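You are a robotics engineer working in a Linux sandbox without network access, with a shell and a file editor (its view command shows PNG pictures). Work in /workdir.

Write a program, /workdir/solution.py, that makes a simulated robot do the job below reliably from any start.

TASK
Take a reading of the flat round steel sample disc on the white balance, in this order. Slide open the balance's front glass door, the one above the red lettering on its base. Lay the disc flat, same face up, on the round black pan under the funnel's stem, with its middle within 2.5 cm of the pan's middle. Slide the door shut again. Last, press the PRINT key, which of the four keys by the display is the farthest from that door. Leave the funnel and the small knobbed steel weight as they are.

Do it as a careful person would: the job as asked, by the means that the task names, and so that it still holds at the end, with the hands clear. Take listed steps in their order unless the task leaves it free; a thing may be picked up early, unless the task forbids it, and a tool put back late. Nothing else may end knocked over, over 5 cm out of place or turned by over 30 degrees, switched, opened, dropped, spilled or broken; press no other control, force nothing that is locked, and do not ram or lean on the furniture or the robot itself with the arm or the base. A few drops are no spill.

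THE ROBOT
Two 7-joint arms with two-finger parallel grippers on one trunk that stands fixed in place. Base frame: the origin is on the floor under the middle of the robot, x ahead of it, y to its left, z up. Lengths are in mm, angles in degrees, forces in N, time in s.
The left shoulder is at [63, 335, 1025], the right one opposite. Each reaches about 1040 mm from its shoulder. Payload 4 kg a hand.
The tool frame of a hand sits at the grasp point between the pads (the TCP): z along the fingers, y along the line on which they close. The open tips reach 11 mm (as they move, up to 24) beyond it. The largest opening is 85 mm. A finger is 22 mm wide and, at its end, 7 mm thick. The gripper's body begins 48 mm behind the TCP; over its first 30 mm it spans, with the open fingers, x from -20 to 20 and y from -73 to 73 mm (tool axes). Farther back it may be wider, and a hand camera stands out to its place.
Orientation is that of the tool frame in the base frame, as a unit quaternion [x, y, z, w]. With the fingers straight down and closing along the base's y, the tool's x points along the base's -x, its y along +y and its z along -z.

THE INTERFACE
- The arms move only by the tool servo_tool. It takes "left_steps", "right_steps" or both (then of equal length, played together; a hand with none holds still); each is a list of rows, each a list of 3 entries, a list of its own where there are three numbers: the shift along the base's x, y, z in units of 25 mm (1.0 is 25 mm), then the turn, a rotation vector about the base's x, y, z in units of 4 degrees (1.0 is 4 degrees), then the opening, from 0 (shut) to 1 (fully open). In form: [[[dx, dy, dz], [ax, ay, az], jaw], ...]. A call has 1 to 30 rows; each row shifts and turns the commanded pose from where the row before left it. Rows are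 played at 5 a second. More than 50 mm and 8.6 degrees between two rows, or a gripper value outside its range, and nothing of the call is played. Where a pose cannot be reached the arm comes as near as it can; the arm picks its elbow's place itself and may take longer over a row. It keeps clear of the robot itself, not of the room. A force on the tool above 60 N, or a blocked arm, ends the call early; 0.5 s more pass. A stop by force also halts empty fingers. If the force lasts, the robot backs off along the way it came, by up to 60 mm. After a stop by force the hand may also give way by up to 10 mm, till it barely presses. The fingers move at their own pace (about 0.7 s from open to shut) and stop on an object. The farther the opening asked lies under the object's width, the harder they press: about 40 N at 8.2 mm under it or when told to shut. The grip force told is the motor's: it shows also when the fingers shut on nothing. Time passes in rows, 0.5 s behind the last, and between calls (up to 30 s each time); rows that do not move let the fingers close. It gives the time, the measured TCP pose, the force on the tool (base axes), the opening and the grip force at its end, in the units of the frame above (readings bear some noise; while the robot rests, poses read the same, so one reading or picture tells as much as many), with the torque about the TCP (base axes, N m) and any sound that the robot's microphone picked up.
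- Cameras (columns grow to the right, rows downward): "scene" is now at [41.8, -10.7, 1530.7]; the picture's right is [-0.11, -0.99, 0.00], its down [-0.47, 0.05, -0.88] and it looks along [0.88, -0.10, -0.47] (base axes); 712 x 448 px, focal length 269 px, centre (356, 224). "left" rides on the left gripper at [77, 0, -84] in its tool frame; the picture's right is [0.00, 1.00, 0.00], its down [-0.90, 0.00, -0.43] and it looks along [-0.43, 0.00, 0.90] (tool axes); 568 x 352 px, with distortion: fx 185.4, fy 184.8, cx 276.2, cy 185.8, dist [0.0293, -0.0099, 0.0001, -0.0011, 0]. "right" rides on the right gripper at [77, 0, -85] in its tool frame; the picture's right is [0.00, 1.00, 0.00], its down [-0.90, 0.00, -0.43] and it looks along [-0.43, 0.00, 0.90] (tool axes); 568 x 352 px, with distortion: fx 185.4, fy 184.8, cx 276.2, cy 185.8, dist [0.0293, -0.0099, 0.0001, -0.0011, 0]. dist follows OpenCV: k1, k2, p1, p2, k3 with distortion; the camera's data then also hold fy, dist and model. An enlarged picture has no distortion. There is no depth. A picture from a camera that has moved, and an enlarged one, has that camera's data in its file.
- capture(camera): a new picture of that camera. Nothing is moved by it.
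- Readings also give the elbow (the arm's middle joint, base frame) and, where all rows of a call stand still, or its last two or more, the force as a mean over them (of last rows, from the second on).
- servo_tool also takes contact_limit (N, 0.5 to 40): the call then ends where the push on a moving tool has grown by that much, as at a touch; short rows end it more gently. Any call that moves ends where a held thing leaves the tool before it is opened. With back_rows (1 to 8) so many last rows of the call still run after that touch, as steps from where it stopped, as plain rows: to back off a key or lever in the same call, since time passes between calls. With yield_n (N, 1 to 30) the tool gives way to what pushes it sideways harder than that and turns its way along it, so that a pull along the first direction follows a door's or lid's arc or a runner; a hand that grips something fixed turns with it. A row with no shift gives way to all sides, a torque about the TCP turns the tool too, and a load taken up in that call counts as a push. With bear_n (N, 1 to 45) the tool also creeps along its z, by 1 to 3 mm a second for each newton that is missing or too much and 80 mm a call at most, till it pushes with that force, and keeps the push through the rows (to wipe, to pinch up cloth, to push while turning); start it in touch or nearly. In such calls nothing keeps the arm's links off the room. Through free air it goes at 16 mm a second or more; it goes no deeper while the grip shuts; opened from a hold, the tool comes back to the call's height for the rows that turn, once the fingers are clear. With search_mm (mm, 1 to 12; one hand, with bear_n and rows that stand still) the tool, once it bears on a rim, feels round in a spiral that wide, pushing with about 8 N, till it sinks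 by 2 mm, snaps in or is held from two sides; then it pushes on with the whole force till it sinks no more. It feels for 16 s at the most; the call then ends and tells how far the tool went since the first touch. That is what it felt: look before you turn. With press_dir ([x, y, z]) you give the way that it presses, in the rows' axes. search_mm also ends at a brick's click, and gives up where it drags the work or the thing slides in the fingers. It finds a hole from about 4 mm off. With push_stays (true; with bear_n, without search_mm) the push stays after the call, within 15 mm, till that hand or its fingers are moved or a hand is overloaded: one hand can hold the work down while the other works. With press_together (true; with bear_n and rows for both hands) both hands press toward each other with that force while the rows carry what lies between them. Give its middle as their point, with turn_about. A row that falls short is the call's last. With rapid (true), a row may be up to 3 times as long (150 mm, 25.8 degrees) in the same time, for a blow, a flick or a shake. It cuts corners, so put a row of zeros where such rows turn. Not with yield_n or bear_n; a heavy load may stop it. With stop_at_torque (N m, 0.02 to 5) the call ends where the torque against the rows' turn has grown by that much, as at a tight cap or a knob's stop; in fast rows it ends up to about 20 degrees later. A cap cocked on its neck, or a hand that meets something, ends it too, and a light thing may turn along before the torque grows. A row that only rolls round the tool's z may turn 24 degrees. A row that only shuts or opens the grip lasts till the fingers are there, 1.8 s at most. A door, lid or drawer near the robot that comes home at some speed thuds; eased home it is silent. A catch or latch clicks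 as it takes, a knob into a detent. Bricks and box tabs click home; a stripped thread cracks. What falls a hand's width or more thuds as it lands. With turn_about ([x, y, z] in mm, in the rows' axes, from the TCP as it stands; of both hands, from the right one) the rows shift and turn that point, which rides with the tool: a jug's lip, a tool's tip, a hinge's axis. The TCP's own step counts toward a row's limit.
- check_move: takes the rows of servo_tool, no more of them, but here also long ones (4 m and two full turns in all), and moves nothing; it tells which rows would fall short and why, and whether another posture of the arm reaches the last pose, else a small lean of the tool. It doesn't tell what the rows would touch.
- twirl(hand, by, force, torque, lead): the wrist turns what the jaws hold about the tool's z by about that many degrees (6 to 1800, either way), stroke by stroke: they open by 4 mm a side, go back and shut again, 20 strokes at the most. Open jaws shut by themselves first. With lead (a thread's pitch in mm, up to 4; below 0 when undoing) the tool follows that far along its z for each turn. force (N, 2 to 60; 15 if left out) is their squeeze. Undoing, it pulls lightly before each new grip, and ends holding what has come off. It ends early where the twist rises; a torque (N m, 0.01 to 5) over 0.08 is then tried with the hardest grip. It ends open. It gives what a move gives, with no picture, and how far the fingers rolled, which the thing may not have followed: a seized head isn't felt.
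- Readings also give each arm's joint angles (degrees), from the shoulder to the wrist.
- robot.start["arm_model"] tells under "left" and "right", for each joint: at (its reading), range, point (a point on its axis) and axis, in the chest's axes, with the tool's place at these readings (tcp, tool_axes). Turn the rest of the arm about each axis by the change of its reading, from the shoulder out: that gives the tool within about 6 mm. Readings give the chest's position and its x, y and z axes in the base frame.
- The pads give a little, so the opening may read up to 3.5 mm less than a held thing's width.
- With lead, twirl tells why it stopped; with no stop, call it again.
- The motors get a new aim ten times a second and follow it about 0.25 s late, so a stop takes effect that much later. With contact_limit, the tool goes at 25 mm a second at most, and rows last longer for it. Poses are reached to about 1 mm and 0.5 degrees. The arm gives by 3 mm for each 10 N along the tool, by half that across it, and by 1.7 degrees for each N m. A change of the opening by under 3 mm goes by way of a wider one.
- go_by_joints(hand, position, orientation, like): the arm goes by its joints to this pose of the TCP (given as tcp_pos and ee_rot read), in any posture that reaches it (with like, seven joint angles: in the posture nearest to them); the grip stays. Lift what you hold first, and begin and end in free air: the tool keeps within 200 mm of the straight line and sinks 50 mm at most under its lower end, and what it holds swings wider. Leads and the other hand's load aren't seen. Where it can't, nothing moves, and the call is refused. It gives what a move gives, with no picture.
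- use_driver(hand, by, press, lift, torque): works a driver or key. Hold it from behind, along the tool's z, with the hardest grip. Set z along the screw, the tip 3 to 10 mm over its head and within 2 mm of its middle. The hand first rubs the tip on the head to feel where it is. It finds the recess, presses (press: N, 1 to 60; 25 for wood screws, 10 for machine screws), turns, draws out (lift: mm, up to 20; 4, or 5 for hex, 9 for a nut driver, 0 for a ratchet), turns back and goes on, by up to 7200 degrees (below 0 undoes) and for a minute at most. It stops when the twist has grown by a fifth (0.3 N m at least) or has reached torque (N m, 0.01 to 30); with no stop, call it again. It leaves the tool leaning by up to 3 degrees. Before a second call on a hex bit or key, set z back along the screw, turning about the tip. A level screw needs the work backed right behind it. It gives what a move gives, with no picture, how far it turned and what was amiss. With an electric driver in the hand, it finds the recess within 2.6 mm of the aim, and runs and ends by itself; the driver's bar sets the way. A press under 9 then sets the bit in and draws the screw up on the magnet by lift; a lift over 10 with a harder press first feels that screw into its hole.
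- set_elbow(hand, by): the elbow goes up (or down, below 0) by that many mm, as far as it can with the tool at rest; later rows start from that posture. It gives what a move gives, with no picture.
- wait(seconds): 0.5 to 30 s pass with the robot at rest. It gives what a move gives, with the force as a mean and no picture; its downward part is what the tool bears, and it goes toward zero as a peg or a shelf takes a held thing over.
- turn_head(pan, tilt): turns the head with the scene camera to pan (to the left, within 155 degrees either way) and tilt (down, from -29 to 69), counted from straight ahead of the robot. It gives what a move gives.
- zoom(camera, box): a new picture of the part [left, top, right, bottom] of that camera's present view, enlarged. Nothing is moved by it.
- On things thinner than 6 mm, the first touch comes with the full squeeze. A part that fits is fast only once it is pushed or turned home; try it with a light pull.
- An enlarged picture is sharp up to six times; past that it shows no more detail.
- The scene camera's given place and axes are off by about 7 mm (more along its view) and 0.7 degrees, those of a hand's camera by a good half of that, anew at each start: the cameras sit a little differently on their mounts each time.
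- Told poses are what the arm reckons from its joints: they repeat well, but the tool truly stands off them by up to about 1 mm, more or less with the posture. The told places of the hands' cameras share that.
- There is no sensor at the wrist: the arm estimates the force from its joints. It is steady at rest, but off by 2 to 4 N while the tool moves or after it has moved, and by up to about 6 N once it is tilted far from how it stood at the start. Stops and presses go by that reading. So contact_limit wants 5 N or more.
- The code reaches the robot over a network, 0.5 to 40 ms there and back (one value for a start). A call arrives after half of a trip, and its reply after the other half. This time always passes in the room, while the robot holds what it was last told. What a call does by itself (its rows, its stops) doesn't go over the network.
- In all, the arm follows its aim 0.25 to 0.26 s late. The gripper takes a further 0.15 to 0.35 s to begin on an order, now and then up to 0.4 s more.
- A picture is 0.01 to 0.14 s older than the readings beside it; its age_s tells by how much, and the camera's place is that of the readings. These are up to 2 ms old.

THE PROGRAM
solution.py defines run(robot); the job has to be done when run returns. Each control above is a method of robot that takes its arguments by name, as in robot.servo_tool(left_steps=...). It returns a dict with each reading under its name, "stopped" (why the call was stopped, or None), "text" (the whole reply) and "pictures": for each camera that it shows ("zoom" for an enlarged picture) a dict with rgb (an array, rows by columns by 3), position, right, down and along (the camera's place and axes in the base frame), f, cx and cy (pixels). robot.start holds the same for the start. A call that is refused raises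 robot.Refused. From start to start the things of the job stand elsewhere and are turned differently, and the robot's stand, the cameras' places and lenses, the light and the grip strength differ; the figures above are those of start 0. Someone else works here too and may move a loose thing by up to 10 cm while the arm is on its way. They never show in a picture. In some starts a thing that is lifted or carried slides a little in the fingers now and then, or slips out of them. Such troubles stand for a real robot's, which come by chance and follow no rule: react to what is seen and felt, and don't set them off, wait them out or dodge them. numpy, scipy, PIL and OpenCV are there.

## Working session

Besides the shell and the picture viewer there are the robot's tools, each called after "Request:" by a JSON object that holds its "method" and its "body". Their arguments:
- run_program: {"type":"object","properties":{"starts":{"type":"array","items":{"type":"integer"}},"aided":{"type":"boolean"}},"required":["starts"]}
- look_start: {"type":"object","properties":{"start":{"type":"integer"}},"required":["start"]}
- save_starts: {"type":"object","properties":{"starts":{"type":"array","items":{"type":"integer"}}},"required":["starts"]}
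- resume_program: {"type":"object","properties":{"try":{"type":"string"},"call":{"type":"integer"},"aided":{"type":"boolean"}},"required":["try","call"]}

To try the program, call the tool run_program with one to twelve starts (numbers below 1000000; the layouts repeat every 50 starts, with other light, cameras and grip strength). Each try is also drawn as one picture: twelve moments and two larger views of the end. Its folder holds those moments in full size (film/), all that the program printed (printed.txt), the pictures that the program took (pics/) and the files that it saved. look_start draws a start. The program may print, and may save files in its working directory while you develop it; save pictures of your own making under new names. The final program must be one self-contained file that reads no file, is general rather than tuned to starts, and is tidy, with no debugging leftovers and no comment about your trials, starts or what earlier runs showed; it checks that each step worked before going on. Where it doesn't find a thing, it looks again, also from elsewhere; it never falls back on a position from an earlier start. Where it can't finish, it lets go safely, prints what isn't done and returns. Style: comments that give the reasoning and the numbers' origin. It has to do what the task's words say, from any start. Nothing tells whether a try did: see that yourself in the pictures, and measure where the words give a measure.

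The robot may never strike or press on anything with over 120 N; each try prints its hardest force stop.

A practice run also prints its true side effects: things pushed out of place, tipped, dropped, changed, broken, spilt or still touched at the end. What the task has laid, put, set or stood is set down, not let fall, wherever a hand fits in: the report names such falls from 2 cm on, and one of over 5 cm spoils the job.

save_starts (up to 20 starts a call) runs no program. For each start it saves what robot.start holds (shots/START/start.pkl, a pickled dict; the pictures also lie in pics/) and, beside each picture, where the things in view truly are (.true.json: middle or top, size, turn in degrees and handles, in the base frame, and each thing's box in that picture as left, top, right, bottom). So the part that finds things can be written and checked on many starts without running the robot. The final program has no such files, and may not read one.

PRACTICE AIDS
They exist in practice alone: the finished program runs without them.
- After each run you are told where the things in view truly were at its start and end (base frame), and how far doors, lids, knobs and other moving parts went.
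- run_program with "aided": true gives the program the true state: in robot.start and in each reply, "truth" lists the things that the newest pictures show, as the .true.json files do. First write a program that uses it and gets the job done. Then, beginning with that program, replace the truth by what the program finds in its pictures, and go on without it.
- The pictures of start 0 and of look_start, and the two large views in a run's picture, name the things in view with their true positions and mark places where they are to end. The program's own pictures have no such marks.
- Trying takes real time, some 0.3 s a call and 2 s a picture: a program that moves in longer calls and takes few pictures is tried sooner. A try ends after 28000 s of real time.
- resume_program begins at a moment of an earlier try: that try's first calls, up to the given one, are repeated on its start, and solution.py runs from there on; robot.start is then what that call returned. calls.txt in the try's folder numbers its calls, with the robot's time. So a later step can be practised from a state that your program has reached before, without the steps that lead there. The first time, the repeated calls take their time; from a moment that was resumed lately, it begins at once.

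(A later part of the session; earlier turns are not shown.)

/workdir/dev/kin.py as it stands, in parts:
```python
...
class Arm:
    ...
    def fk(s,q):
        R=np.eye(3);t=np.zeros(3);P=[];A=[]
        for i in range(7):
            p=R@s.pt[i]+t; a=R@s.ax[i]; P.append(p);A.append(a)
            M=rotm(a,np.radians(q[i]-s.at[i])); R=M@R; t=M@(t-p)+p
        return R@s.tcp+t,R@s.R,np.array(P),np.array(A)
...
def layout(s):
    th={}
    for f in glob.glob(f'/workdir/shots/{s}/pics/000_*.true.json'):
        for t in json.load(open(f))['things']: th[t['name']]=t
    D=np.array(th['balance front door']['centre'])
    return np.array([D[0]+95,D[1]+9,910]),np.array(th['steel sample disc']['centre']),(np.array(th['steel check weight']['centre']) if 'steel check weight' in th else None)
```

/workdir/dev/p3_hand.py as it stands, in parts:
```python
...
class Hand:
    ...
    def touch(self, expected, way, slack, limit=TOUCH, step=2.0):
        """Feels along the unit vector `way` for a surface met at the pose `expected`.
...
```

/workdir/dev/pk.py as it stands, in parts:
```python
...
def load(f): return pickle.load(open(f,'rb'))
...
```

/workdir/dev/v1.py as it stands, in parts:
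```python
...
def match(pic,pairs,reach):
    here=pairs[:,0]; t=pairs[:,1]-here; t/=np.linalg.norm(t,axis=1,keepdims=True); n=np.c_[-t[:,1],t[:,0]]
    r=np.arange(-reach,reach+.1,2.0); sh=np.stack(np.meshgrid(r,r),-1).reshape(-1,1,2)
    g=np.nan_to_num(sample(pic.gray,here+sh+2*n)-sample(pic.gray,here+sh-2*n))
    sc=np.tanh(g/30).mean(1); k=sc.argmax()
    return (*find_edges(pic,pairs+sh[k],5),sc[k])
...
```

Request:
{"method": "run_program", "body": {"starts": [3505,3707], "aided": true}}

```text
start 3505: the program ran to its end; ended at 101 s after 89 calls; force stops 0; side effects: none; picture: runs/022_start3505/film.png
truly, at the start (base frame, mm): balance front door middle [492.0, 20.0, 1099.0], slid to 0.0 (shut 0.0, open 160.0); steel sample disc middle [176.0, -291.0, 914.0], turned 68.0 degrees; middle of the weighing pan top [575.0, 16.0, 1006.0], turned -90.0 degrees; balance print key middle [647.0, -155.0, 959.0], slid to -0.0 (shut 0.0, open 2.0); weighing pan middle [587.0, 29.0, 998.0], slid to 0.0 (shut 0.0, open 3.0); steel check weight middle [330.0, -254.0, 930.0], turned -90.0 degrees; analytical balance middle [587.0, -8.0, 1072.0], turned -90.0 degrees; balance data plug middle [542.0, 174.0, 941.0], turned -90.0 degrees; analytical balance cord middle [428.0, 252.0, 919.0]; balance far door middle [684.0, 17.0, 1089.0], slid to 0.0 (shut 0.0, open 160.0); balance power key middle [527.0, -155.0, 959.0], slid to -0.0 (shut 0.0, open 2.0); analytical balance plug middle [445.0, 320.0, 922.0], turned -90.0 degrees; balance tare key middle [567.0, -155.0, 959.0], slid to -0.0 (shut 0.0, open 2.0); grey data lead middle [546.0, 306.0, 920.0]; balance calibrate key middle [607.0, -155.0, 959.0], slid to -0.0 (shut 0.0, open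 2.0)
truly, at the end (base frame, mm): balance front door middle [492.0, 180.0, 1099.0], slid to 160.0 (shut 0.0, open 160.0); steel sample disc middle [176.0, -291.0, 914.0], turned 68.0 degrees; middle of the weighing pan top [575.0, 16.0, 1006.0], turned -90.0 degrees; balance print key middle [647.0, -155.0, 959.0], slid to -0.0 (shut 0.0, open 2.0); steel check weight middle [330.0, -254.0, 930.0], turned -90.0 degrees; control pendant middle [485.0, 562.0, 1020.0], turned -74.0 degrees; control pendant plug middle [225.0, 500.0, 922.0], turned -90.0 degrees; control pendant cord middle [247.0, 482.0, 919.0]; balance power key middle [527.0, -155.0, 959.0], slid to -0.0 (shut 0.0, open 2.0); pendant data plug middle [524.0, 439.0, 935.0], turned -74.0 degrees; balance tare key middle [567.0, -155.0, 959.0], slid to -0.0 (shut 0.0, open 2.0); analytical balance plug middle [445.0, 320.0, 922.0], turned -90.0 degrees; balance calibrate key middle [607.0, -155.0, 959.0], slid to -0.0 (shut 0.0, open 2.0); analytical balance cord middle [428.0, 252.0, 919.0]
truly, parts that move: balance front door slides from 0 (shut) to 160 (open) mm: 0 at the start, 0 to 160 on the way, 160 at the end; balance print key slides from 0 (shut) to 2 (open) mm: -0 at the start, -0 to -0 on the way, -0 at the end; weighing pan slides from 0 (shut) to 3 (open) mm: 0 at the start, 0 to 0 on the way, 0 at the end; balance far door slides from 0 (shut) to 160 (open) mm: 0 at the start, 0 to 0 on the way, 0 at the end; balance power key slides from 0 (shut) to 2 (open) mm: -0 at the start, -0 to -0 on the way, -0 at the end; balance tare key slides from 0 (shut) to 2 (open) mm: -0 at the start, -0 to -0 on the way, -0 at the end; balance calibrate key slides from 0 (shut) to 2 (open) mm: -0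 at the start, -0 to -0 on the way, -0 at the end
Could not lay the disc on the pan: the right hand fell 32 mm short of a pose.
84.9 STOP move_disc/plan_pick/move [-380.5, -308.2, 139.6] stopped in row 20 (right hand): the arm was blocked (forearm on someth
Could not lay the disc on the pan: the right hand was stopped: stopped in row 20 (right hand): the arm was blocked (forearm on something outside); the commanded pose is now the measured one.
100.7 STOP move_disc/plan_pick/move [-384.9, -309.1, 135.9] stopped in row 20 (right hand): the arm was blocked (forearm on someth
Could not lay the disc on the pan: the right hand was stopped: stopped in row 20 (right hand): the arm was blocked (forearm on something outside); the commanded pose is now the measured one.
Not done: lay the disc on the pan, shut the door, press PRINT.

start 3707: the program ran to its end; ended at 100 s after 66 calls; force stops 0; side effects: none; picture: runs/022_start3707/film.png
truly, at the start (base frame, mm): balance front door middle [842.0, 170.0, 1099.0], slid to 0.0 (shut 0.0, open 160.0); steel sample disc middle [708.0, -232.0, 914.0], turned 84.0 degrees; middle of the weighing pan top [925.0, 166.0, 1006.0], turned -90.0 degrees
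truly, at the end (base frame, mm): balance front door middle [842.0, 330.0, 1099.0], slid to 160.0 (shut 0.0, open 160.0); steel sample disc middle [708.0, -232.0, 914.0], turned 84.0 degrees; middle of the weighing pan top [925.0, 166.0, 1006.0], turned -90.0 degrees; analytical balance middle [937.0, 142.0, 1072.0], turned -90.0 degrees; weighing pan middle [937.0, 179.0, 998.0], slid to 0.0 (shut 0.0, open 3.0); balance far door middle [1034.0, 167.0, 1089.0], slid to 0.0 (shut 0.0, open 160.0); steel check weight middle [768.0, -150.0, 930.0], turned -90.0 degrees; balance data plug middle [892.0, 324.0, 941.0], turned -90.0 degrees; analytical balance cord middle [778.0, 402.0, 919.0]; analytical balance plug middle [795.0, 470.0, 922.0], turned -90.0 degrees; glass vial middle [1110.0, -127.0, 942.0], turned -90.0 degrees; grey data lead middle [895.0, 457.0, 920.0]; glass vial middle [1143.0, -128.0, 942.0], turned 21.0 degrees
truly, parts that move: balance front door slides from 0 (shut) to 160 (open) mm: 0 at the start, 0 to 160 on the way, 160 at the end; sample number dial turns from 0 (shut) to 180 (open) degrees: 0 at the start, 0 to 0 on the way, 0 at the end; balance print key slides from 0 (shut) to 2 (open) mm: -0 at the start, -0 to -0 on the way, -0 at the end; balance power key slides from 0 (shut) to 2 (open) mm: -0 at the start, -0 to -0 on the way, -0 at the end; balance tare key slides from 0 (shut) to 2 (open) mm: -0 at the start, -0 to -0 on the way, -0 at the end; balance calibrate key slides from 0 (shut) to 2 (open) mm: -0 at the start, -0 to -0 on the way, -0 at the end; weighing pan slides from 0 (shut) to 3 (open) mm: 0 at the start, 0 to 0 on the way, 0 at the end; balance far door slides from 0 (shut) to 160 (open) mm: 0 at the start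, 0 to 0 on the way, 0 at the end
Could not open the door: the door did not come to its stop.
Could not open the door: the door glass is not where it was seen.
Could not open the door: the door glass is not where it was seen.
Not done: open the door, lay the disc on the pan, shut the door, press PRINT.
```

```bash
cd /workdir; sed -n '28,75p' runs/022_start3505/log.txt | cut -c1-260; echo ......; grep -E "slide_door|check" runs/022_start3707/log.txt | cut -c1-200 | head -24
```

```text
29 44.9 find_disc/look_over/move r 9 [-257.1, -98.3, 290.3] F [-0.1, -0.2, 0.7] w 23.6 J [20, 10, -30, 67, 5, 102, -48]  
30 46.4 find_disc/look_over/grip r 1 [-257.2, -99.0, 289.4] F [-0.3, 0.1, 0.1] w 85.2 J [20, 10, -30, 67, 5, 102, -49]  
31 capture find_disc/look_over/capture ([176.0, -291.0, 914.0], 0)
32 zoom look_over/see_disc/zoom ([176.0, -291.0, 914.0], 0)
    locate_disc ([175.7, -288.6, 914.9], 'off', [-7.5, -5.5, 0.0], 'rim', 0.82, 'label', 0.97)
34 50.3 look_over/look_over/move r 8 [-257.2, -317.6, 289.2] F [-0.3, 0.3, 0.7] w 85.2 J [-4, -4, -10, 82, -1, 101, -6]  
35 51.1 look_over/look_over/grip r 1 [-257.1, -317.0, 289.3] F [-0.7, -0.1, 0.4] w 85.2 J [-3, -4, -10, 82, -1, 101, -6]  
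36 capture look_over/look_over/capture ([176.0, -291.0, 914.0], 0)
37 zoom look_over/see_disc/zoom ([176.0, -291.0, 914.0], 0)
    locate_disc ([175.7, -289.1, 914.9], 'off', [-1.5, -2.0, 0.0], 'rim', 0.92, 'label', 0.77)
    look_over (True, [([-258.0, -286.0], 15)])
    look_over (True, [([-258.0, -286.0], 15)])
    find_disc ([-411.5, -317.9, 4.0], [0.0, 0.0, 100.0])
40 60.9 move_disc/plan_pick/move r 18 [-413.3, -307.5, 98.5] F [-2.9, 0.7, -2.7] w 85.2 J [-87, -117, -10, 126, -21, 102, -6]  
    plan_pick ('right', [-75.0, 0.0, 25.0], 'lift', 15, False)
41 62.1 move_disc/pick/grip r 1 [-413.2, -307.5, 98.6] F [-2.6, -0.2, -3.8] w 68.4 J [-88, -116, -10, 126, -21, 102, -6]  
42 62.8 move_disc/pick/creep r 1 [-413.2, -307.5, 98.6] F [-2.5, -0.6, -3.8] w 68.4 J [-88, -116, -10, 126, -21, 102, -6]  
43 zoom pick/see_disc/zoom ([176.0, -291.0, 914.0], 0)
    locate_disc ([175.2, -290.1, 914.9], 'off', [-0.5, -1.0, 0.0], 'rim', 0.87, 'label', 0.83)
44 65.0 move_disc/pick/creep r 14 [-413.7, -308.2, 67.2] F [-3.3, 0.3, -2.6] w 68.4 J [-86, -121, -12, 128, -22, 105, -8]  
45 zoom pick/see_disc/zoom ([176.0, -291.0, 914.0], 0)
    locate_disc ([174.7, -290.1, 914.9], 'off', [-0.5, 0.0, 0.0], 'rim', 0.88, 'label', 0.82)
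46 66.2 pick/feel_table/move r 1 [-414.2, -308.1, 62.7] F [-2.7, 0.1, -3.2] w 68.4 J [-80, -120, -21, 128, -23, 103, -16]  
47 66.9 pick/feel_table/move r 4 [-414.2, -307.9, 59.6] F [-3.0, -1.8, -2.2] w 68.4 J [-80, -121, -21, 128, -23, 103, -16]  
48 68.0 clear_hand/back_off/move r 3 [-414.5, -307.9, 101.1] F [-3.2, 0.2, -3.0] w 68.4 J [-80, -114, -20, 126, -21, 99, -15]  
50 71.0 calibrate/travel/move r 12 [-190.4, -190.9, 170.4] F [-3.4, -1.3, -0.1] w 68.4 J [-77, -70, -34, 129, -70, 77, 44]  
51 zoom measure_again/calibrate/zoom ([176.0, -291.0, 914.0], 0)
53 72.8 calibrate/travel/move r 6 [-200.3, -39.9, 189.6] F [-2.7, -1.4, -0.3] w 68.4 J [-74, -81, -36, 108, -72, 87, 14]  
54 73.9 measure_again/calibrate/grip r 1 [-200.2, -40.8, 189.5] F [-3.3, -1.5, -1.2] w 85.2 J [-74, -81, -36, 108, -72, 87, 14]  
55 zoom measure_again/calibrate/zoom ([176.0, -291.0, 914.0], 0)
56 zoom measure_again/calibrate/zoom ([176.0, -291.0, 914.0], 0)
    fit_views ([4.1, -1.9, 2.1, -0.0, 0.2, 0.1], [586.9, 29.0, 909.9, -0.0], 0.86)
58 77.0 find_disc/look_over/move r 11 [-256.8, -321.4, 290.2] F [-0.9, -1.4, -0.8] w 85.2 J [-98, -26, -59, 81, -24, 111, 32]  
59 77.8 find_disc/look_over/move r 1 [-256.8, -318.9, 289.8] F [0.0, -0.3, 1.3] w 85.2 J [-98, -26, -59, 81, -24, 111, 32]  
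60 78.5 find_disc/look_over/grip r 1 [-256.4, -318.1, 289.8] F [-0.9, -1.1, 0.6] w 85.2 J [-98, -26, -59, 81, -24, 111, 31]  
61 capture find_disc/look_over/capture ([176.0, -291.0, 914.0], 0)
62 zoom look_over/see_disc/zoom ([176.0, -291.0, 914.0], 0)
    locate_disc ([174.8, -288.9, 913.9], 'off', [-2.0, -6.0, 0.0], 'rim', 0.91, 'label', 0.78)
    look_over (True, [([-257.9, -286.0], 15)])
    find_disc ([-411.9, -318.1, 4.0], [0.0, 0.0, 100.0])
64 check move_disc/plan_pick/can_follow right hand would fall short: row 5, 6, 7, 8, 9 (row 5: the arm would meet the robot's body; short by 49.0 mm and 0.0 degrees; another posture of the arm reaches the last pose)
66 check move_disc/plan_pick/can_follow right hand would fall short: row 5, 6, 7, 8, 9 (row 5: the arm would meet the robot's body; short by 20.0 mm and 0.0 degrees; another posture of the arm reaches the last pose)
69 84.9 move_disc/plan_pick/move r 22 [-380.5, -308.2, 139.6] F [-1.5, 0.3, -3.2] w 85.2 J [-97, -97, -16, 119, -23, 104, -9]  stopped in row 20 (right hand): the arm was blocked (forearm on something outside); the co
71 87.7 calibrate/travel/move r 11 [-189.9, -190.3, 170.1] F [-2.9, -1.6, -0.1] w 85.2 J [-81, -73, -31, 129, -72, 83, 46]  
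72 zoom measure_again/calibrate/zoom ([176.0, -291.0, 914.0], 0)
74 89.5 calibrate/travel/move r 6 [-200.6, -40.3, 189.3] F [-1.2, -1.0, -0.3] w 85.2 J [-77, -84, -32, 109, -74, 92, 16]  
75 90.2 measure_again/calibrate/grip r 1 [-200.4, -40.8, 189.5] F [-1.7, 0.0, 0.3] w 85.2 J [-77, -84, -32, 109, -74, 92, 16]  
76 zoom measure_again/calibrate/zoom ([176.0, -291.0, 914.0], 0)
......
16 27.8 slide_door/use/move r 13 [-638.3, -747.3, 299.1] F [0.2, 0.1, -1.1] w 85.2 J [68, -31, 66, 76, 30, 109, 8]  
18 33.3 slide_door/use/get_ready l 0 [-597.4, -37.9, 290.0] F [0.0, 1.8, 1.7] w 85.2 J [36, 4, 2, 74, 0, 101, -33]  
19 35.2 slide_door/use/move l 7 [-566.8, 11.4, 280.5] F [-1.6, 0.1, 3.6] w 85.2 J [34, -22, -13, 114, 35, 57, -61]  
26 40.8 slide_door/travel/move l 3 [-167.8, -90.3, 161.0] F [-1.6, -0.5, 1.5] w 85.2 J [60, 41, 52, 91, 54, 0, -89]  
27 42.3 attempt/slide_door/grip l 1 [-167.9, -90.5, 160.9] F [-0.6, 0.3, 1.5] w 24.4 J [60, 41, 52, 91, 54, 0, -89]  
28 43.2 attempt/slide_door/move l 1 [-144.7, -90.8, 160.7] F [-0.6, 0.9, 1.8] w 24.4 J [54, 41, 45, 86, 54, 2, -87]  
29 46.5 attempt/slide_door/touch l 18 [-122.5, -91.4, 161.1] F [-1.4, 0.4, 1.3] w 24.4 J [49, 42, 39, 82, 54, 5, -84]  stopped in row 14 (left hand): the force on the tool changed by as much as was as
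30 47.2 attempt/slide_door/move l 1 [-125.5, -90.6, 160.8] F [-0.4, -0.8, 1.1] w 24.4 J [49, 41, 40, 83, 54, 4, -84]  
31 53.7 attempt/slide_door/creep l 30 [-125.4, 53.7, 161.1] F [-0.7, -0.5, 0.6] w 24.8 J [43, 39, 51, 94, 54, -15, -80]  
32 54.9 attempt/slide_door/creep l 3 [-125.6, 67.8, 161.2] F [-0.8, -0.1, 1.7] w 24.4 J [41, 39, 51, 94, 54, -17, -79]  
33 61.4 attempt/slide_door/touch l 30 [-125.1, 78.8, 161.1] F [1.1, -6.0, 1.8] w 26.0 J [40, 39, 52, 95, 55, -20, -80]  
34 64.3 attempt/slide_door/touch l 12 [-125.1, 79.5, 161.0] F [2.0, -11.3, 2.1] w 26.8 J [39, 39, 52, 95, 55, -21, -79]  
46 75.0 slide_door/travel/move l 3 [-167.2, -92.1, 160.0] F [0.7, 1.4, 2.4] w 85.2 J [60, 41, 53, 92, 58, -1, -93]  
47 76.5 attempt/slide_door/grip l 1 [-167.2, -92.1, 160.0] F [0.9, 1.6, 2.3] w 24.0 J [60, 41, 53, 92, 58, -1, -93]  
48 77.4 attempt/slide_door/move l 1 [-144.1, -92.3, 160.2] F [-0.4, -0.1, 1.6] w 24.0 J [54, 41, 46, 87, 59, 1, -92]  
49 81.5 attempt/slide_door/touch l 18 [-108.9, -91.9, 159.8] F [0.3, 2.2, 2.6] w 24.0 J [45, 42, 35, 80, 59, 6, -87]  
61 90.7 slide_door/travel/move l 3 [-167.8, -92.3, 160.0] F [0.6, 1.3, 2.3] w 85.2 J [60, 41, 53, 92, 46, -1, -82]  
62 92.4 attempt/slide_door/grip l 1 [-167.7, -92.3, 159.5] F [-0.1, 0.3, 2.9] w 24.0 J [60, 41, 53, 92, 46, -1, -82]  
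63 93.1 attempt/slide_door/move l 1 [-144.5, -92.0, 159.7] F [0.4, 0.7, 3.4] w 24.0 J [55, 42, 47, 87, 47, 0, -80]  
64 97.4 attempt/slide_door/touch l 19 [-108.0, -92.2, 159.4] F [-0.2, 1.0, 2.2] w 24.0 J [47, 43, 38, 80, 47, 4, -77]  
```

```bash
cd /workdir; cat dev/kin.py dev/plan_test.py dev/stub.py | head -120; python - <<'EOF'
import pickle
s=pickle.load(open('shots/5/start.pkl','rb'))
import json; print(json.dumps(s['arm_model']['right'])[:1500])
EOF
```

```text
import numpy as np,pickle,json,glob
from scipy.spatial.transform import Rotation as Rot
def tool(pitch, yaw=0.0, roll=0.0):
    R0 = np.array([[0,0,1.0],[0,-1.0,0],[1.0,0,0]])
    return Rot.from_euler('z',yaw,degrees=True)*Rot.from_euler('y',pitch,degrees=True)*Rot.from_matrix(R0)*Rot.from_euler('z',roll,degrees=True)
def rotm(a,t):
    K=np.array([[0,-a[2],a[1]],[a[2],0,-a[0]],[-a[1],a[0],0]]); return np.eye(3)+np.sin(t)*K+(1-np.cos(t))*K@K
class Arm:
    def __init__(s,start,h):
        m=start['arm_model'][h]; C=np.array(start['chest axes']).T; c=np.array(start['chest position'])
        s.at=np.array(m['at']); s.rng=np.array(m['range']); s.pt=np.array(m['point'])@C.T+c; s.ax=np.array(m['axis'])@C.T
        s.ax/=np.linalg.norm(s.ax,axis=1)[:,None]
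        s.tcp=C@np.array(m['tcp'])+c; s.R=Rot.from_matrix(C@np.array(m['tool_axes']).T).as_matrix()
    def fk(s,q):
        R=np.eye(3);t=np.zeros(3);P=[];A=[]
        for i in range(7):
            p=R@s.pt[i]+t; a=R@s.ax[i]; P.append(p);A.append(a)
            M=rotm(a,np.radians(q[i]-s.at[i])); R=M@R; t=M@(t-p)+p
        return R@s.tcp+t,R@s.R,np.array(P),np.array(A)
    def ik(s,p,Rt,q,it=60,pref=None):
        q=np.array(q,float); Rt=Rt.as_matrix()
        mid=s.rng.mean(1); half=(s.rng[:,1]-s.rng[:,0])/2
        for k in range(it):
            x,R,P,A=s.fk(q)
            e=np.r_[(p-x)/300,Rot.from_matrix(Rt@R.T).as_rotvec()]
            J=np.vstack([np.cross(A,x-P).T/300,A.T])
            Ji=J.T@np.linalg.inv(J@J.T+1e-3*np.eye(6))
            dq=np.degrees(Ji@e)
            if pref is not None and k<it-15: dq+=(np.eye(7)-Ji@J)@(pref(q))
            dq*=min(1,12/ (np.abs(dq).max()+1e-9))
            q=np.clip(q+dq,s.rng[:,0],s.rng[:,1])
        x,R,P,A=s.fk(q)
        err=np.linalg.norm(p-x)+300*np.linalg.norm(Rot.from_matrix(Rt@R.T).as_rotvec())
        return q,err,P
def layout(s):
    th={}
    for f in glob.glob(f'/workdir/shots/{s}/pics/000_*.true.json'):
        for t in json.load(open(f))['things']: th[t['name']]=t
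    D=np.array(th['balance front door']['centre'])
    return np.array([D[0]+95,D[1]+9,910]),np.array(th['steel sample disc']['centre']),(np.array(th['steel check weight']['centre']) if 'steel check weight' in th else None)
import sys,time,pickle; sys.path.insert(0,'dev')
from kin import layout
exec(''.join(open(f'dev/{n}.py').read() for n in ('p1_head','p3_hand','p4_job')))
np.set_printoptions(precision=0,suppress=True)
class R: pass
for s in range(50):
    r=R(); r.start=pickle.load(open(f'shots/{s}/start.pkl','rb'))
    j=Job(r); B,d,w=layout(s); j.balance=Frame([*B,0]); j.disc=d; j.things=[] if w is None else [(w[0],w[1],12)]
    if s==7: j.loader=j.left
    Hand.can_follow=lambda s,p:True; Job.use=lambda s,h:setattr(s,'hand',h)
    t=time.time(); g,route,goal=j.plan_pick()
    print(s,B[:2],j.balance.local(d)[:2],j.hand.name[0],g[[3,5]],'lift',round(route[0][2]-g[2]),'c %.2f gap %d'%(j.route_cost(j.hand,[shifted(g,[0,0,80]),g,*route]),j.clearance(sampled([g,*route],10,5))),None if goal is None else (j.balance.local(goal[:3])[:2],goal[3]),'%.1fs'%(time.time()-t))


# ---- DEV: truth stubs and logging
import pickle, traceback
class Spy:
    def __init__(s, robot):
        s.r=robot; s.start=robot.start; s.Refused=robot.Refused; s.truth={}; s.log=open('log.txt','w'); s.pics=[]; s.last=robot.start; s.tag=''; s.n=0
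        s.note(robot.start)
    def note(s,rep):
        for t in rep.get('truth') or []: s.truth[t['name']]=t
    def __getattr__(s,name):
        f=getattr(s.r,name)
        def g(**kw):
            rep=f(**kw); s.note(rep); s.n+=1
            if name=='servo_tool':
                h='left' if 'left_steps' in kw else 'right'; s.last=rep
                st=[x.name for x in traceback.extract_stack()[-7:-1] if x.name not in('play','run','run0','<module>','g')]
                print(s.n,rep['clock'],'/'.join(st[-3:]),h[0],len(kw[h+'_steps']),rep[h+'_tcp_pos'],'F',rep[h+'_force'],'w',rep[h+'_grip_width'],'J',[int(x) for x in rep[h+'_joint angles']],rep.get('heard') or '',(rep['stopped'] or '')[:150],file=s.log,flush=True)
                if rep['stopped'] and 'as much as was asked' not in rep['stopped']: print(rep['clock'],'STOP',rep['stopped'][:150])
            elif name=='check_move': print(s.n,'check',rep['text'][:200],file=s.log,flush=True)
            elif name in('capture','zoom'):
                p=dict(list(rep['pictures'].values())[0]); p['rgb']=cv2.imencode('.png',p['rgb'])[1]
                h=kw['camera']
                p.update(tag=s.tag,cam=h,kind=name,call=s.n,truth={t['name']:t for t in rep.get('truth') or []},tcp=rep.get(h+'_tcp_pos'),rot=rep.get(h+'_ee_rot'),width=rep.get(h+'_grip_width'))
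                s.pics.append(p); d=p['truth'].get('steel sample disc')
                print(s.n,name,s.tag,d and (d['centre'],d['tilt']),file=s.log,flush=True)
            return rep
        return g
def zoom_on(job,P,radius,tag):
    h=job.hand; job.robot.tag=tag
    R=orientation(h.pose); v=R.T@(np.array(P)-h.pose[:3])-[77,0,-85]
    x=v[1]; y=-0.9033*v[0]-0.429*v[2]; z=-0.429*v[0]+0.9033*v[2]
    u=276.2+185.4*x/z; w=185.8+185*y/z; hh=max(30,185*radius/z); hw=hh*568/352
    hw=min(hw,284);hh=min(hh,176)
    u=np.clip(u,hw,568-hw); w=np.clip(w,hh,352-hh)
    job.robot.zoom(camera=h.name,box=[int(u-hw),int(w-hh),int(u+hw),int(w+hh)])
def snap(job,tag,cam=None):
    job.robot.tag=tag; job.robot.capture(camera=cam or job.hand.name)
def find_balance(s):
    snap(s,'lookout'); D=s.robot.truth['balance front door']['centre']; s.balance=Frame([D[0]+95,D[1]+9,910,0])
def measure_balance(s):
    s.travel(s.hub()); snap(s,'hub'); s.robot.tag='fingers'; s.robot.zoom(camera=s.hand.name,box=[176,180,376,304])
    zoom_on(s,s.balance.point([0,-70,80]),100,'bal1')
    s.travel(s.balance.pose([-190,-170,170],pitch=35)); zoom_on(s,s.balance.point([0,-70,80]),100,'bal2')
def look_at_disc(s):
    zoom_on(s,s.disc,45,'disc'); t=s.robot.truth
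    s.disc=np.array(t['steel sample disc']['centre']); return True
def find_disc(s):
    snap(s,'find'); t=s.robot.truth
    if 'steel sample disc' not in s.robot.pics[-1]['truth']: snap(s,'find','scene')
    s.disc=np.array(t['steel sample disc']['centre']); print(s.robot.last['clock'],'disc',s.balance.local(s.disc),t['steel sample disc']['tilt'])
    if 'steel check weight' in t: s.things=[(*t['steel check weight']['centre'][:2],12)]
    if s.disc[2]>1000: zoom_on(s,s.disc,70,'onpan')
def note_hold(s): zoom_on(s,s.hand.pose[:3]+orientation(s.hand.pose)@disc_seat(25),40,'held')
Job.find_balance=find_balance; Job.measure_balance=measure_balance; Job.look_at_disc=look_at_disc; Job.find_disc=find_disc; Job.note_hold=note_hold
_pp=Job.plan_pick
def pp(s):
    g,r,goal=_pp(s); print('  plan',s.hand.name,g[3:],'lift',round(r[0][2]-g[2]),None if goal is None else (s.balance.local(goal[:3]).round(),goal[3:])); return g,r,goal
Job.plan_pick=pp
run0=run
def run(robot):
    spy=Spy(robot)
    try: run0(spy)
    except Exception as e: print('EXC',repr(e)[:300]); traceback.print_exc(file=spy.log)
    finally: pickle.dump(spy.pics,open('pics.pkl','wb'))
{"at": [44.82, -1.63, 17.76, 71.87, 0.55, 109.7, 153.15], "range": [[-175.0, 175.0], [-126.0, 126.0], [-175.0, 175.0], [2.0, 145.0], [-175.0, 175.0], [-117.0, 117.0], [-175.0, 175.0]], "point": [[60.0, -330.0, -128.4], [63.8, -333.8, 0.0], [64.0, -342.6, 210.3], [56.9, -341.1, 420.6], [229.0, -246.7, 490.9], [317.9, -201.4, 526.6], [317.8, -201.3, 359.1]], "axis": [[0.0, 0.0, 1.0], [-0.7049, 0.7094, 0.0], [0.0202, 0.0201, -0.9996], [-0.455, 0.8905, 0.0087], [-0.8398, -0.4258, -0.3368], [-0.4521, 0.892, -0.0003], [0.0002, 0.0004, 1.0]], "slides": [false, false, false, false, false, false, false], "tcp": [317.8, -201.4, 217.1], "tool_axes":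 [[-1.0, -0.0005, 0.0002], [-0.0005, 1.0, -0.0004], [-0.0002, -0.0004, -1.0]]}
```

```bash
cd /workdir
cat > dev/elbows.py <<'EOF'
import sys,re,glob,pickle; sys.path.insert(0,'dev')
import numpy as np
from kin import Arm
st=pickle.load(open('shots/5/start.pkl','rb')); A={'r':Arm(st,'right'),'l':Arm(st,'left')}
def rows(prefixes):
    for d in sorted(sum([glob.glob('runs/'+a+'*') for a in prefixes],[])):
        try: L=open(d+'/log.txt').read().splitlines()
        except: continue
        for l in L:
            m=re.match(r'(\d+) ([\d.]+) (\S+) ([lr]) (\d+) (\[.*?\]) F .*? J (\[.*?\])',l)
            if m:
                q=np.array(eval(m[7]),float); x,R,P,_=A[m[4]].fk(q)
                yield d[5:],int(m[1]),m[3],m[4],q,x,P[3],P[5]
if __name__=='__main__':
    best={}
    for d,n,tag,h,q,x,e,w in rows(sys.argv[1:]):
        if d not in best or e[2]<best[d][5][2]: best[d]=(n,tag,h,q,x,e,w)
    for d,(n,tag,h,q,x,e,w) in sorted(best.items(),key=lambda kv:kv[1][5][2])[:22]:
        print(d,n,tag.split('/',1)[-1],h,q.astype(int).tolist(),'tcp',x.round().astype(int).tolist(),'elbow',e.round().astype(int).tolist(),'wrist',w.round().astype(int).tolist())
EOF
python dev/elbows.py 012 016 017 019 020 022
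```

```text
022_start3505 47 feel_table/move r [-80, -121, -21, 128, -23, 103, -16] tcp [171, -279, 976] elbow [-8, 23, 806] wrist [94, -8, 1102]
012_start57 108 _run_code/press_print r [30, 71, 48, 35, 103, -24, -164] tcp [985, -19, 989] elbow [409, -137, 1157] wrist [721, -107, 1123]
012_start26 75 pick/touch r [84, 63, 62, 94, 65, 2, -129] tcp [665, 74, 931] elbow [108, 44, 1211] wrist [386, 65, 1065]
012_start24 21 touch r [54, 61, 11, 32, 50, 52, -73] tcp [766, 201, 1081] elbow [281, -35, 1228] wrist [486, 203, 1213]
012_start75 22 touch r [54, 61, 10, 32, 51, 51, -73] tcp [764, 210, 1082] elbow [281, -35, 1228] wrist [483, 205, 1213]
012_start36 21 touch r [54, 61, 9, 32, 52, 52, -73] tcp [761, 209, 1081] elbow [281, -35, 1228] wrist [481, 207, 1212]
020_start147 163 press/press_print r [3, 57, -27, 52, 38, 26, -39] tcp [914, -118, 982] elbow [411, -318, 1256] wrist [685, -185, 1179]
017_start134 90 _run_code/press_print r [-3, 57, -42, 58, 62, 29, -55] tcp [894, -117, 991] elbow [409, -355, 1258] wrist [664, -185, 1186]
020_start148 163 press/press_print r [6, 56, -33, 49, 42, 39, -46] tcp [874, -74, 992] elbow [405, -300, 1263] wrist [670, -137, 1216]
017_start128 72 feel_table/touch r [58, 55, -26, 84, 87, 87, -136] tcp [493, 112, 927] elbow [247, -42, 1268] wrist [224, 191, 1059]
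016_start120 88 _run_code/press_print r [-1, 55, -35, 59, 55, 26, -52] tcp [893, -122, 989] elbow [402, -343, 1269] wrist [662, -187, 1184]
016_start103 82 _run_code/press_print r [0, 54, -32, 59, 51, 25, -50] tcp [894, -124, 994] elbow [398, -336, 1275] wrist [661, -188, 1188]
016_start115 89 _run_code/press_print r [3, 54, -40, 57, 52, 39, -54] tcp [843, -67, 989] elbow [398, -319, 1275] wrist [643, -132, 1216]
019_start38 86 carry/move r [70, 53, 12, 91, 87, 62, -143] tcp [590, 68, 949] elbow [180, -15, 1277] wrist [298, 135, 1027]
022_start3707 10 travel/move r [46, 52, 1, 34, 37, 60, -55] tcp [745, 138, 1105] elbow [294, -95, 1284] wrist [510, 133, 1306]
017_start127 91 _run_code/press_print r [6, 52, -31, 58, 43, 35, -50] tcp [843, -68, 986] elbow [388, -302, 1286] wrist [642, -132, 1212]
016_start113 45 feel_table/touch r [38, 51, -11, 87, 57, 94, -148] tcp [514, -223, 927] elbow [320, -134, 1291] wrist [442, 45, 1062]
012_start17 121 press_print/move l [43, 50, -14, 60, 66, 65, -74] tcp [690, -66, 1001] elbow [299, 115, 1296] wrist [461, -135, 1196]
012_start1 68 pick/touch r [69, 50, -23, 95, 89, 81, -141] tcp [399, 162, 929] elbow [180, -33, 1297] wrist [119, 165, 1061]
016_start111 64 feel_table/touch r [70, 50, -23, 95, 88, 81, -141] tcp [389, 164, 926] elbow [175, -31, 1297] wrist [110, 166, 1061]
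016_start112 91 _run_code/press_print r [-3, 50, -40, 59, 35, 45, -38] tcp [804, -113, 995] elbow [379, -354, 1298] wrist [642, -189, 1248]
016_start108 70 feel_table/touch r [72, 49, -1, 91, 86, 61, -135] tcp [495, 164, 929] elbow [163, -30, 1301] wrist [214, 166, 1060]
```

```bash
cd /workdir; python - <<'EOF'
import sys; sys.path.insert(0,'dev')
from kin import layout
import numpy as np
out=[]
for s in range(50):
    B,d,w=layout(s); out.append((np.hypot(d[0]-63,abs(d[1])-335),s,B[:2].tolist(),d[:2].tolist(),None if w is None else w[:2].tolist()))
for o in sorted(out)[:14]: print(round(o[0]),*o[1:])
print('table edge x by layout',sorted({layout(s)[0][0]-442 for s in range(50)}))
print(sorted({tuple(layout(s)[0][:2].tolist()) for s in range(50)}))
EOF
```

```text
121 5 [587.0, 29.0] [176.0, -291.0] [330.0, -254.0]
200 42 [587.0, 129.0] [220.0, 211.0] [330.0, -130.0]
228 21 [587.0, 29.0] [232.0, -182.0] [295.0, -300.0]
280 39 [587.0, 129.0] [327.0, -428.0] [330.0, -360.0]
290 43 [587.0, 179.0] [220.0, -91.0] [183.0, -150.0]
290 28 [687.0, 129.0] [285.0, -148.0] [430.0, -102.0]
292 6 [587.0, 129.0] [180.0, 68.0] [330.0, -80.0]
300 23 [587.0, 129.0] [188.0, 62.0] [363.0, -200.0]
309 14 [687.0, 29.0] [275.0, 110.0] [430.0, -111.0]
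311 8 [687.0, 129.0] [273.0, 105.0] [430.0, -139.0]
322 45 [687.0, 129.0] [339.0, -169.0] [430.0, -345.0]
325 12 [737.0, 79.0] [347.0, -178.0] [480.0, -411.0]
327 1 [587.0, 129.0] [218.0, -47.0] [284.0, -200.0]
355 44 [587.0, 129.0] [214.0, 14.0] [330.0, -334.0]
table edge x by layout [np.float64(145.0), np.float64(195.0), np.float64(245.0), np.float64(295.0), np.float64(345.0), np.float64(395.0), np.float64(445.0), np.float64(495.0)]
[(587.0, 29.0), (587.0, 79.0), (587.0, 129.0), (587.0, 179.0), (637.0, 79.0), (637.0, 129.0), (637.0, 179.0), (687.0, -71.0), (687.0, 29.0), (687.0, 129.0), (737.0, 79.0), (787.0, 29.0), (787.0, 129.0), (837.0, 79.0), (887.0, 129.0), (937.0, 179.0)]
```

```bash
cd /workdir; python - <<'EOF'
from PIL import Image
import glob
fs=[sorted(glob.glob('runs/021_start3505/film/*'))[i] for i in (5,6)]
ims=[Image.open(f) for f in fs]; print(ims[0].size)
w,h=ims[0].size
m=Image.new('RGB',(2*w,h))
for i,im in enumerate(ims): m.paste(im,(i*w,0))
m.save('/tmp/m.png')
EOF
```

```text
(640, 400)
```

View /tmp/m.png

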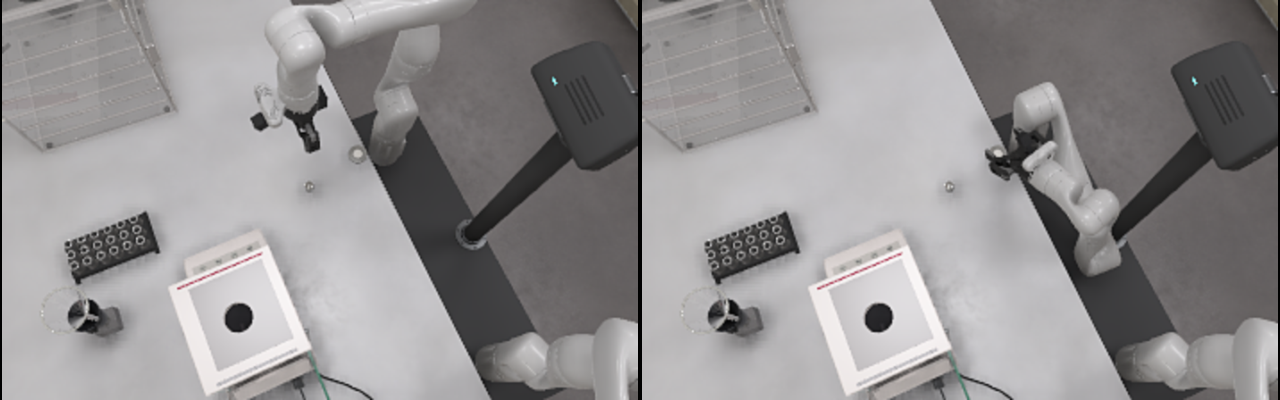

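```bash
cd /workdir; cat > dev/iksim.py <<'EOF'
import sys,pickle; sys.path.insert(0,'dev')
import numpy as np
from elbows import rows,A
from scipy.spatial.transform import Rotation as Rot
LEVEL=np.array([[0,0,1],[0,-1,0],[1,0,0]])
def pose(arm,q,near=None):
    x,R,_,_=arm.fk(q); e=Rot.from_matrix(R@LEVEL.T).as_euler('ZXY',degrees=True)
    if near is not None: e=near[3:]+(e-near[3:]+180)%360-180
    return np.r_[x,e]
def pairs():
    prev={}; out=[]
    for d,n,tag,h,q,x,e,w in rows(['012','016','017','019','020','022']):
        k=(d,h)
        if k in prev and 'get_ready' not in tag:
            q0=prev[k]; a=pose(A[h],q0); b=pose(A[h],q,a)
            if np.linalg.norm((b-a)[:3])+4*np.abs(b-a)[3:].sum()>150: out.append((d,n,tag,h,q0,q,a,b))
        prev[k]=q
    return out
def sim(arm,q,a,b,W=np.ones(7),null=None):
    n=int(max(np.linalg.norm((b-a)[:3])/15,np.abs(b-a)[3:].sum()/4,1))+1
    q=q.copy()
    for p in np.linspace(a,b,n+1)[1:]:
        Rt=Rot.from_euler('ZXY',p[3:],degrees=True).as_matrix()@LEVEL
        for it in range(2):
            x,R,P,Ax=arm.fk(q)
            e=np.r_[(p[:3]-x)/300,Rot.from_matrix(Rt@R.T).as_rotvec()]
            J=np.vstack([np.cross(Ax,x-P).T/300,Ax.T])
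            Ji=(W[:,None]*J.T)@np.linalg.inv((J*W)@J.T+1e-4*np.eye(6))
            dq=np.degrees(Ji@e)
            if null is not None and it==0: dq+=(np.eye(7)-Ji@J)@null(arm,q)
            q=np.clip(q+dq,arm.rng[:,0],arm.rng[:,1])
    return q
if __name__=='__main__':
    P=pairs(); print(len(P)); pickle.dump(P,open('/tmp/pairs.pkl','wb'))
    err=[]
    for d,n,tag,h,q0,q,a,b in P:
        s=sim(A[h],q0,a,b); err.append(np.linalg.norm(A[h].fk(s)[2][3]-A[h].fk(q)[2][3]))
        if '3505' in d and 'plan_pick' in tag: print(d,n,q0,q,s.round())
    print(np.percentile(err,[25,50,75,90,95,99]).round())
    for i in np.argsort(err)[::-1][:12]:
        d,n,tag,h,q0,q,a,b=P[i]; print(round(err[i]),d,n,tag[-25:],h,q0.astype(int),q.astype(int),sim(A[h],q0,a,b).astype(int))
EOF
time python dev/iksim.py
```

```text
661
022_start3505 40 [ -3.  -4. -10.  82.  -1. 101.  -6.] [ -87. -117.  -10.  126.  -21.  102.   -6.] [-47. -76. -75. 125.  -4.  81. -82.]
022_start3505 69 [-98. -26. -59.  81. -24. 111.  31.] [-97. -97. -16. 119. -23. 104.  -9.] [-98. -97. -15. 119. -23. 104.  -8.]
022_start3505 89 [-94. -24. -59.  81. -22. 109.  29.] [-96. -98. -19. 118. -22. 103. -13.] [-97. -98. -18. 118. -22. 103. -12.]
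[ 1.  2.  5. 15. 30. 65.]
397 022_start3505 40 move_disc/plan_pick/move r [ -3  -4 -10  82  -1 101  -6] [ -87 -117  -10  126  -21  102   -6] [-47 -75 -74 124  -3  80 -81]
254 017_start121 37 move_disc/plan_pick/move r [  0   0 -28  78   0 101 -28] [ 101   30   19  113   27   92 -152] [ -49  -56  -99  111    5   79 -105]
114 019_start18 258 press_print/use/move r [ 92 -23  17 115  54  78 -83] [ 68 -31  65  76  31 109   7] [ 82 -44  50  75  44 117 -11]
102 012_start29 154 find_disc/use/move l [ 75 -22   8 115  50  71 -77] [ 69 -32  65  76  31 110   6] [ 81 -43  52  75  43 117 -10]
78 022_start3505 79 find_disc/look_over/move r [-77 -84 -32 109 -74  92  16] [-94 -24 -60  81 -22 109  29] [-105  -32  -53   81  -29  115   42]
76 017_start131 79 press_print/use/move r [ 62 -21   1 115  45  66 -72] [ 69 -32  65  76  31 109   7] [ 78 -41  55  75  40 117  -5]
70 017_start137 80 press_print/use/move r [ 58 -21   0 114  44  65 -71] [ 68 -31  66  76  30 109   8] [ 76 -39  57  75  38 116  -3]
62 012_start23 126 press_print/use/move r [ 56 -21  -2 114  43  64 -70] [ 68 -31  66  76  30 109   8] [ 75 -38  58  75  37 115  -2]
62 022_start3707 16 slide_door/use/move r [ 56 -21  -1 114  43  64 -70] [ 68 -31  66  76  30 109   8] [ 75 -38  58  75  37 115  -2]
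61 012_start57 97 press_print/use/move l [ 59 -21   0 115  44  64 -71] [ 70 -33  65  75  31 110   6] [ 77 -40  57  74  38 116  -4]
57 019_start18 208 move_disc/plan_pick/move r [ 62  17  -2  61  14  93 -62] [  99   35   31  105   68   47 -127] [  85   32   11  104   75   56 -131]
53 019_start18 92 ok_for_fallen/travel/move r [ 53  19 -17  61  19  95 -67] [  92   36   15  104   73   58 -132] [  79   35   -3  103   79   67 -134]
real	0m9.842s
user	0m9.912s
sys	0m0.056s
```

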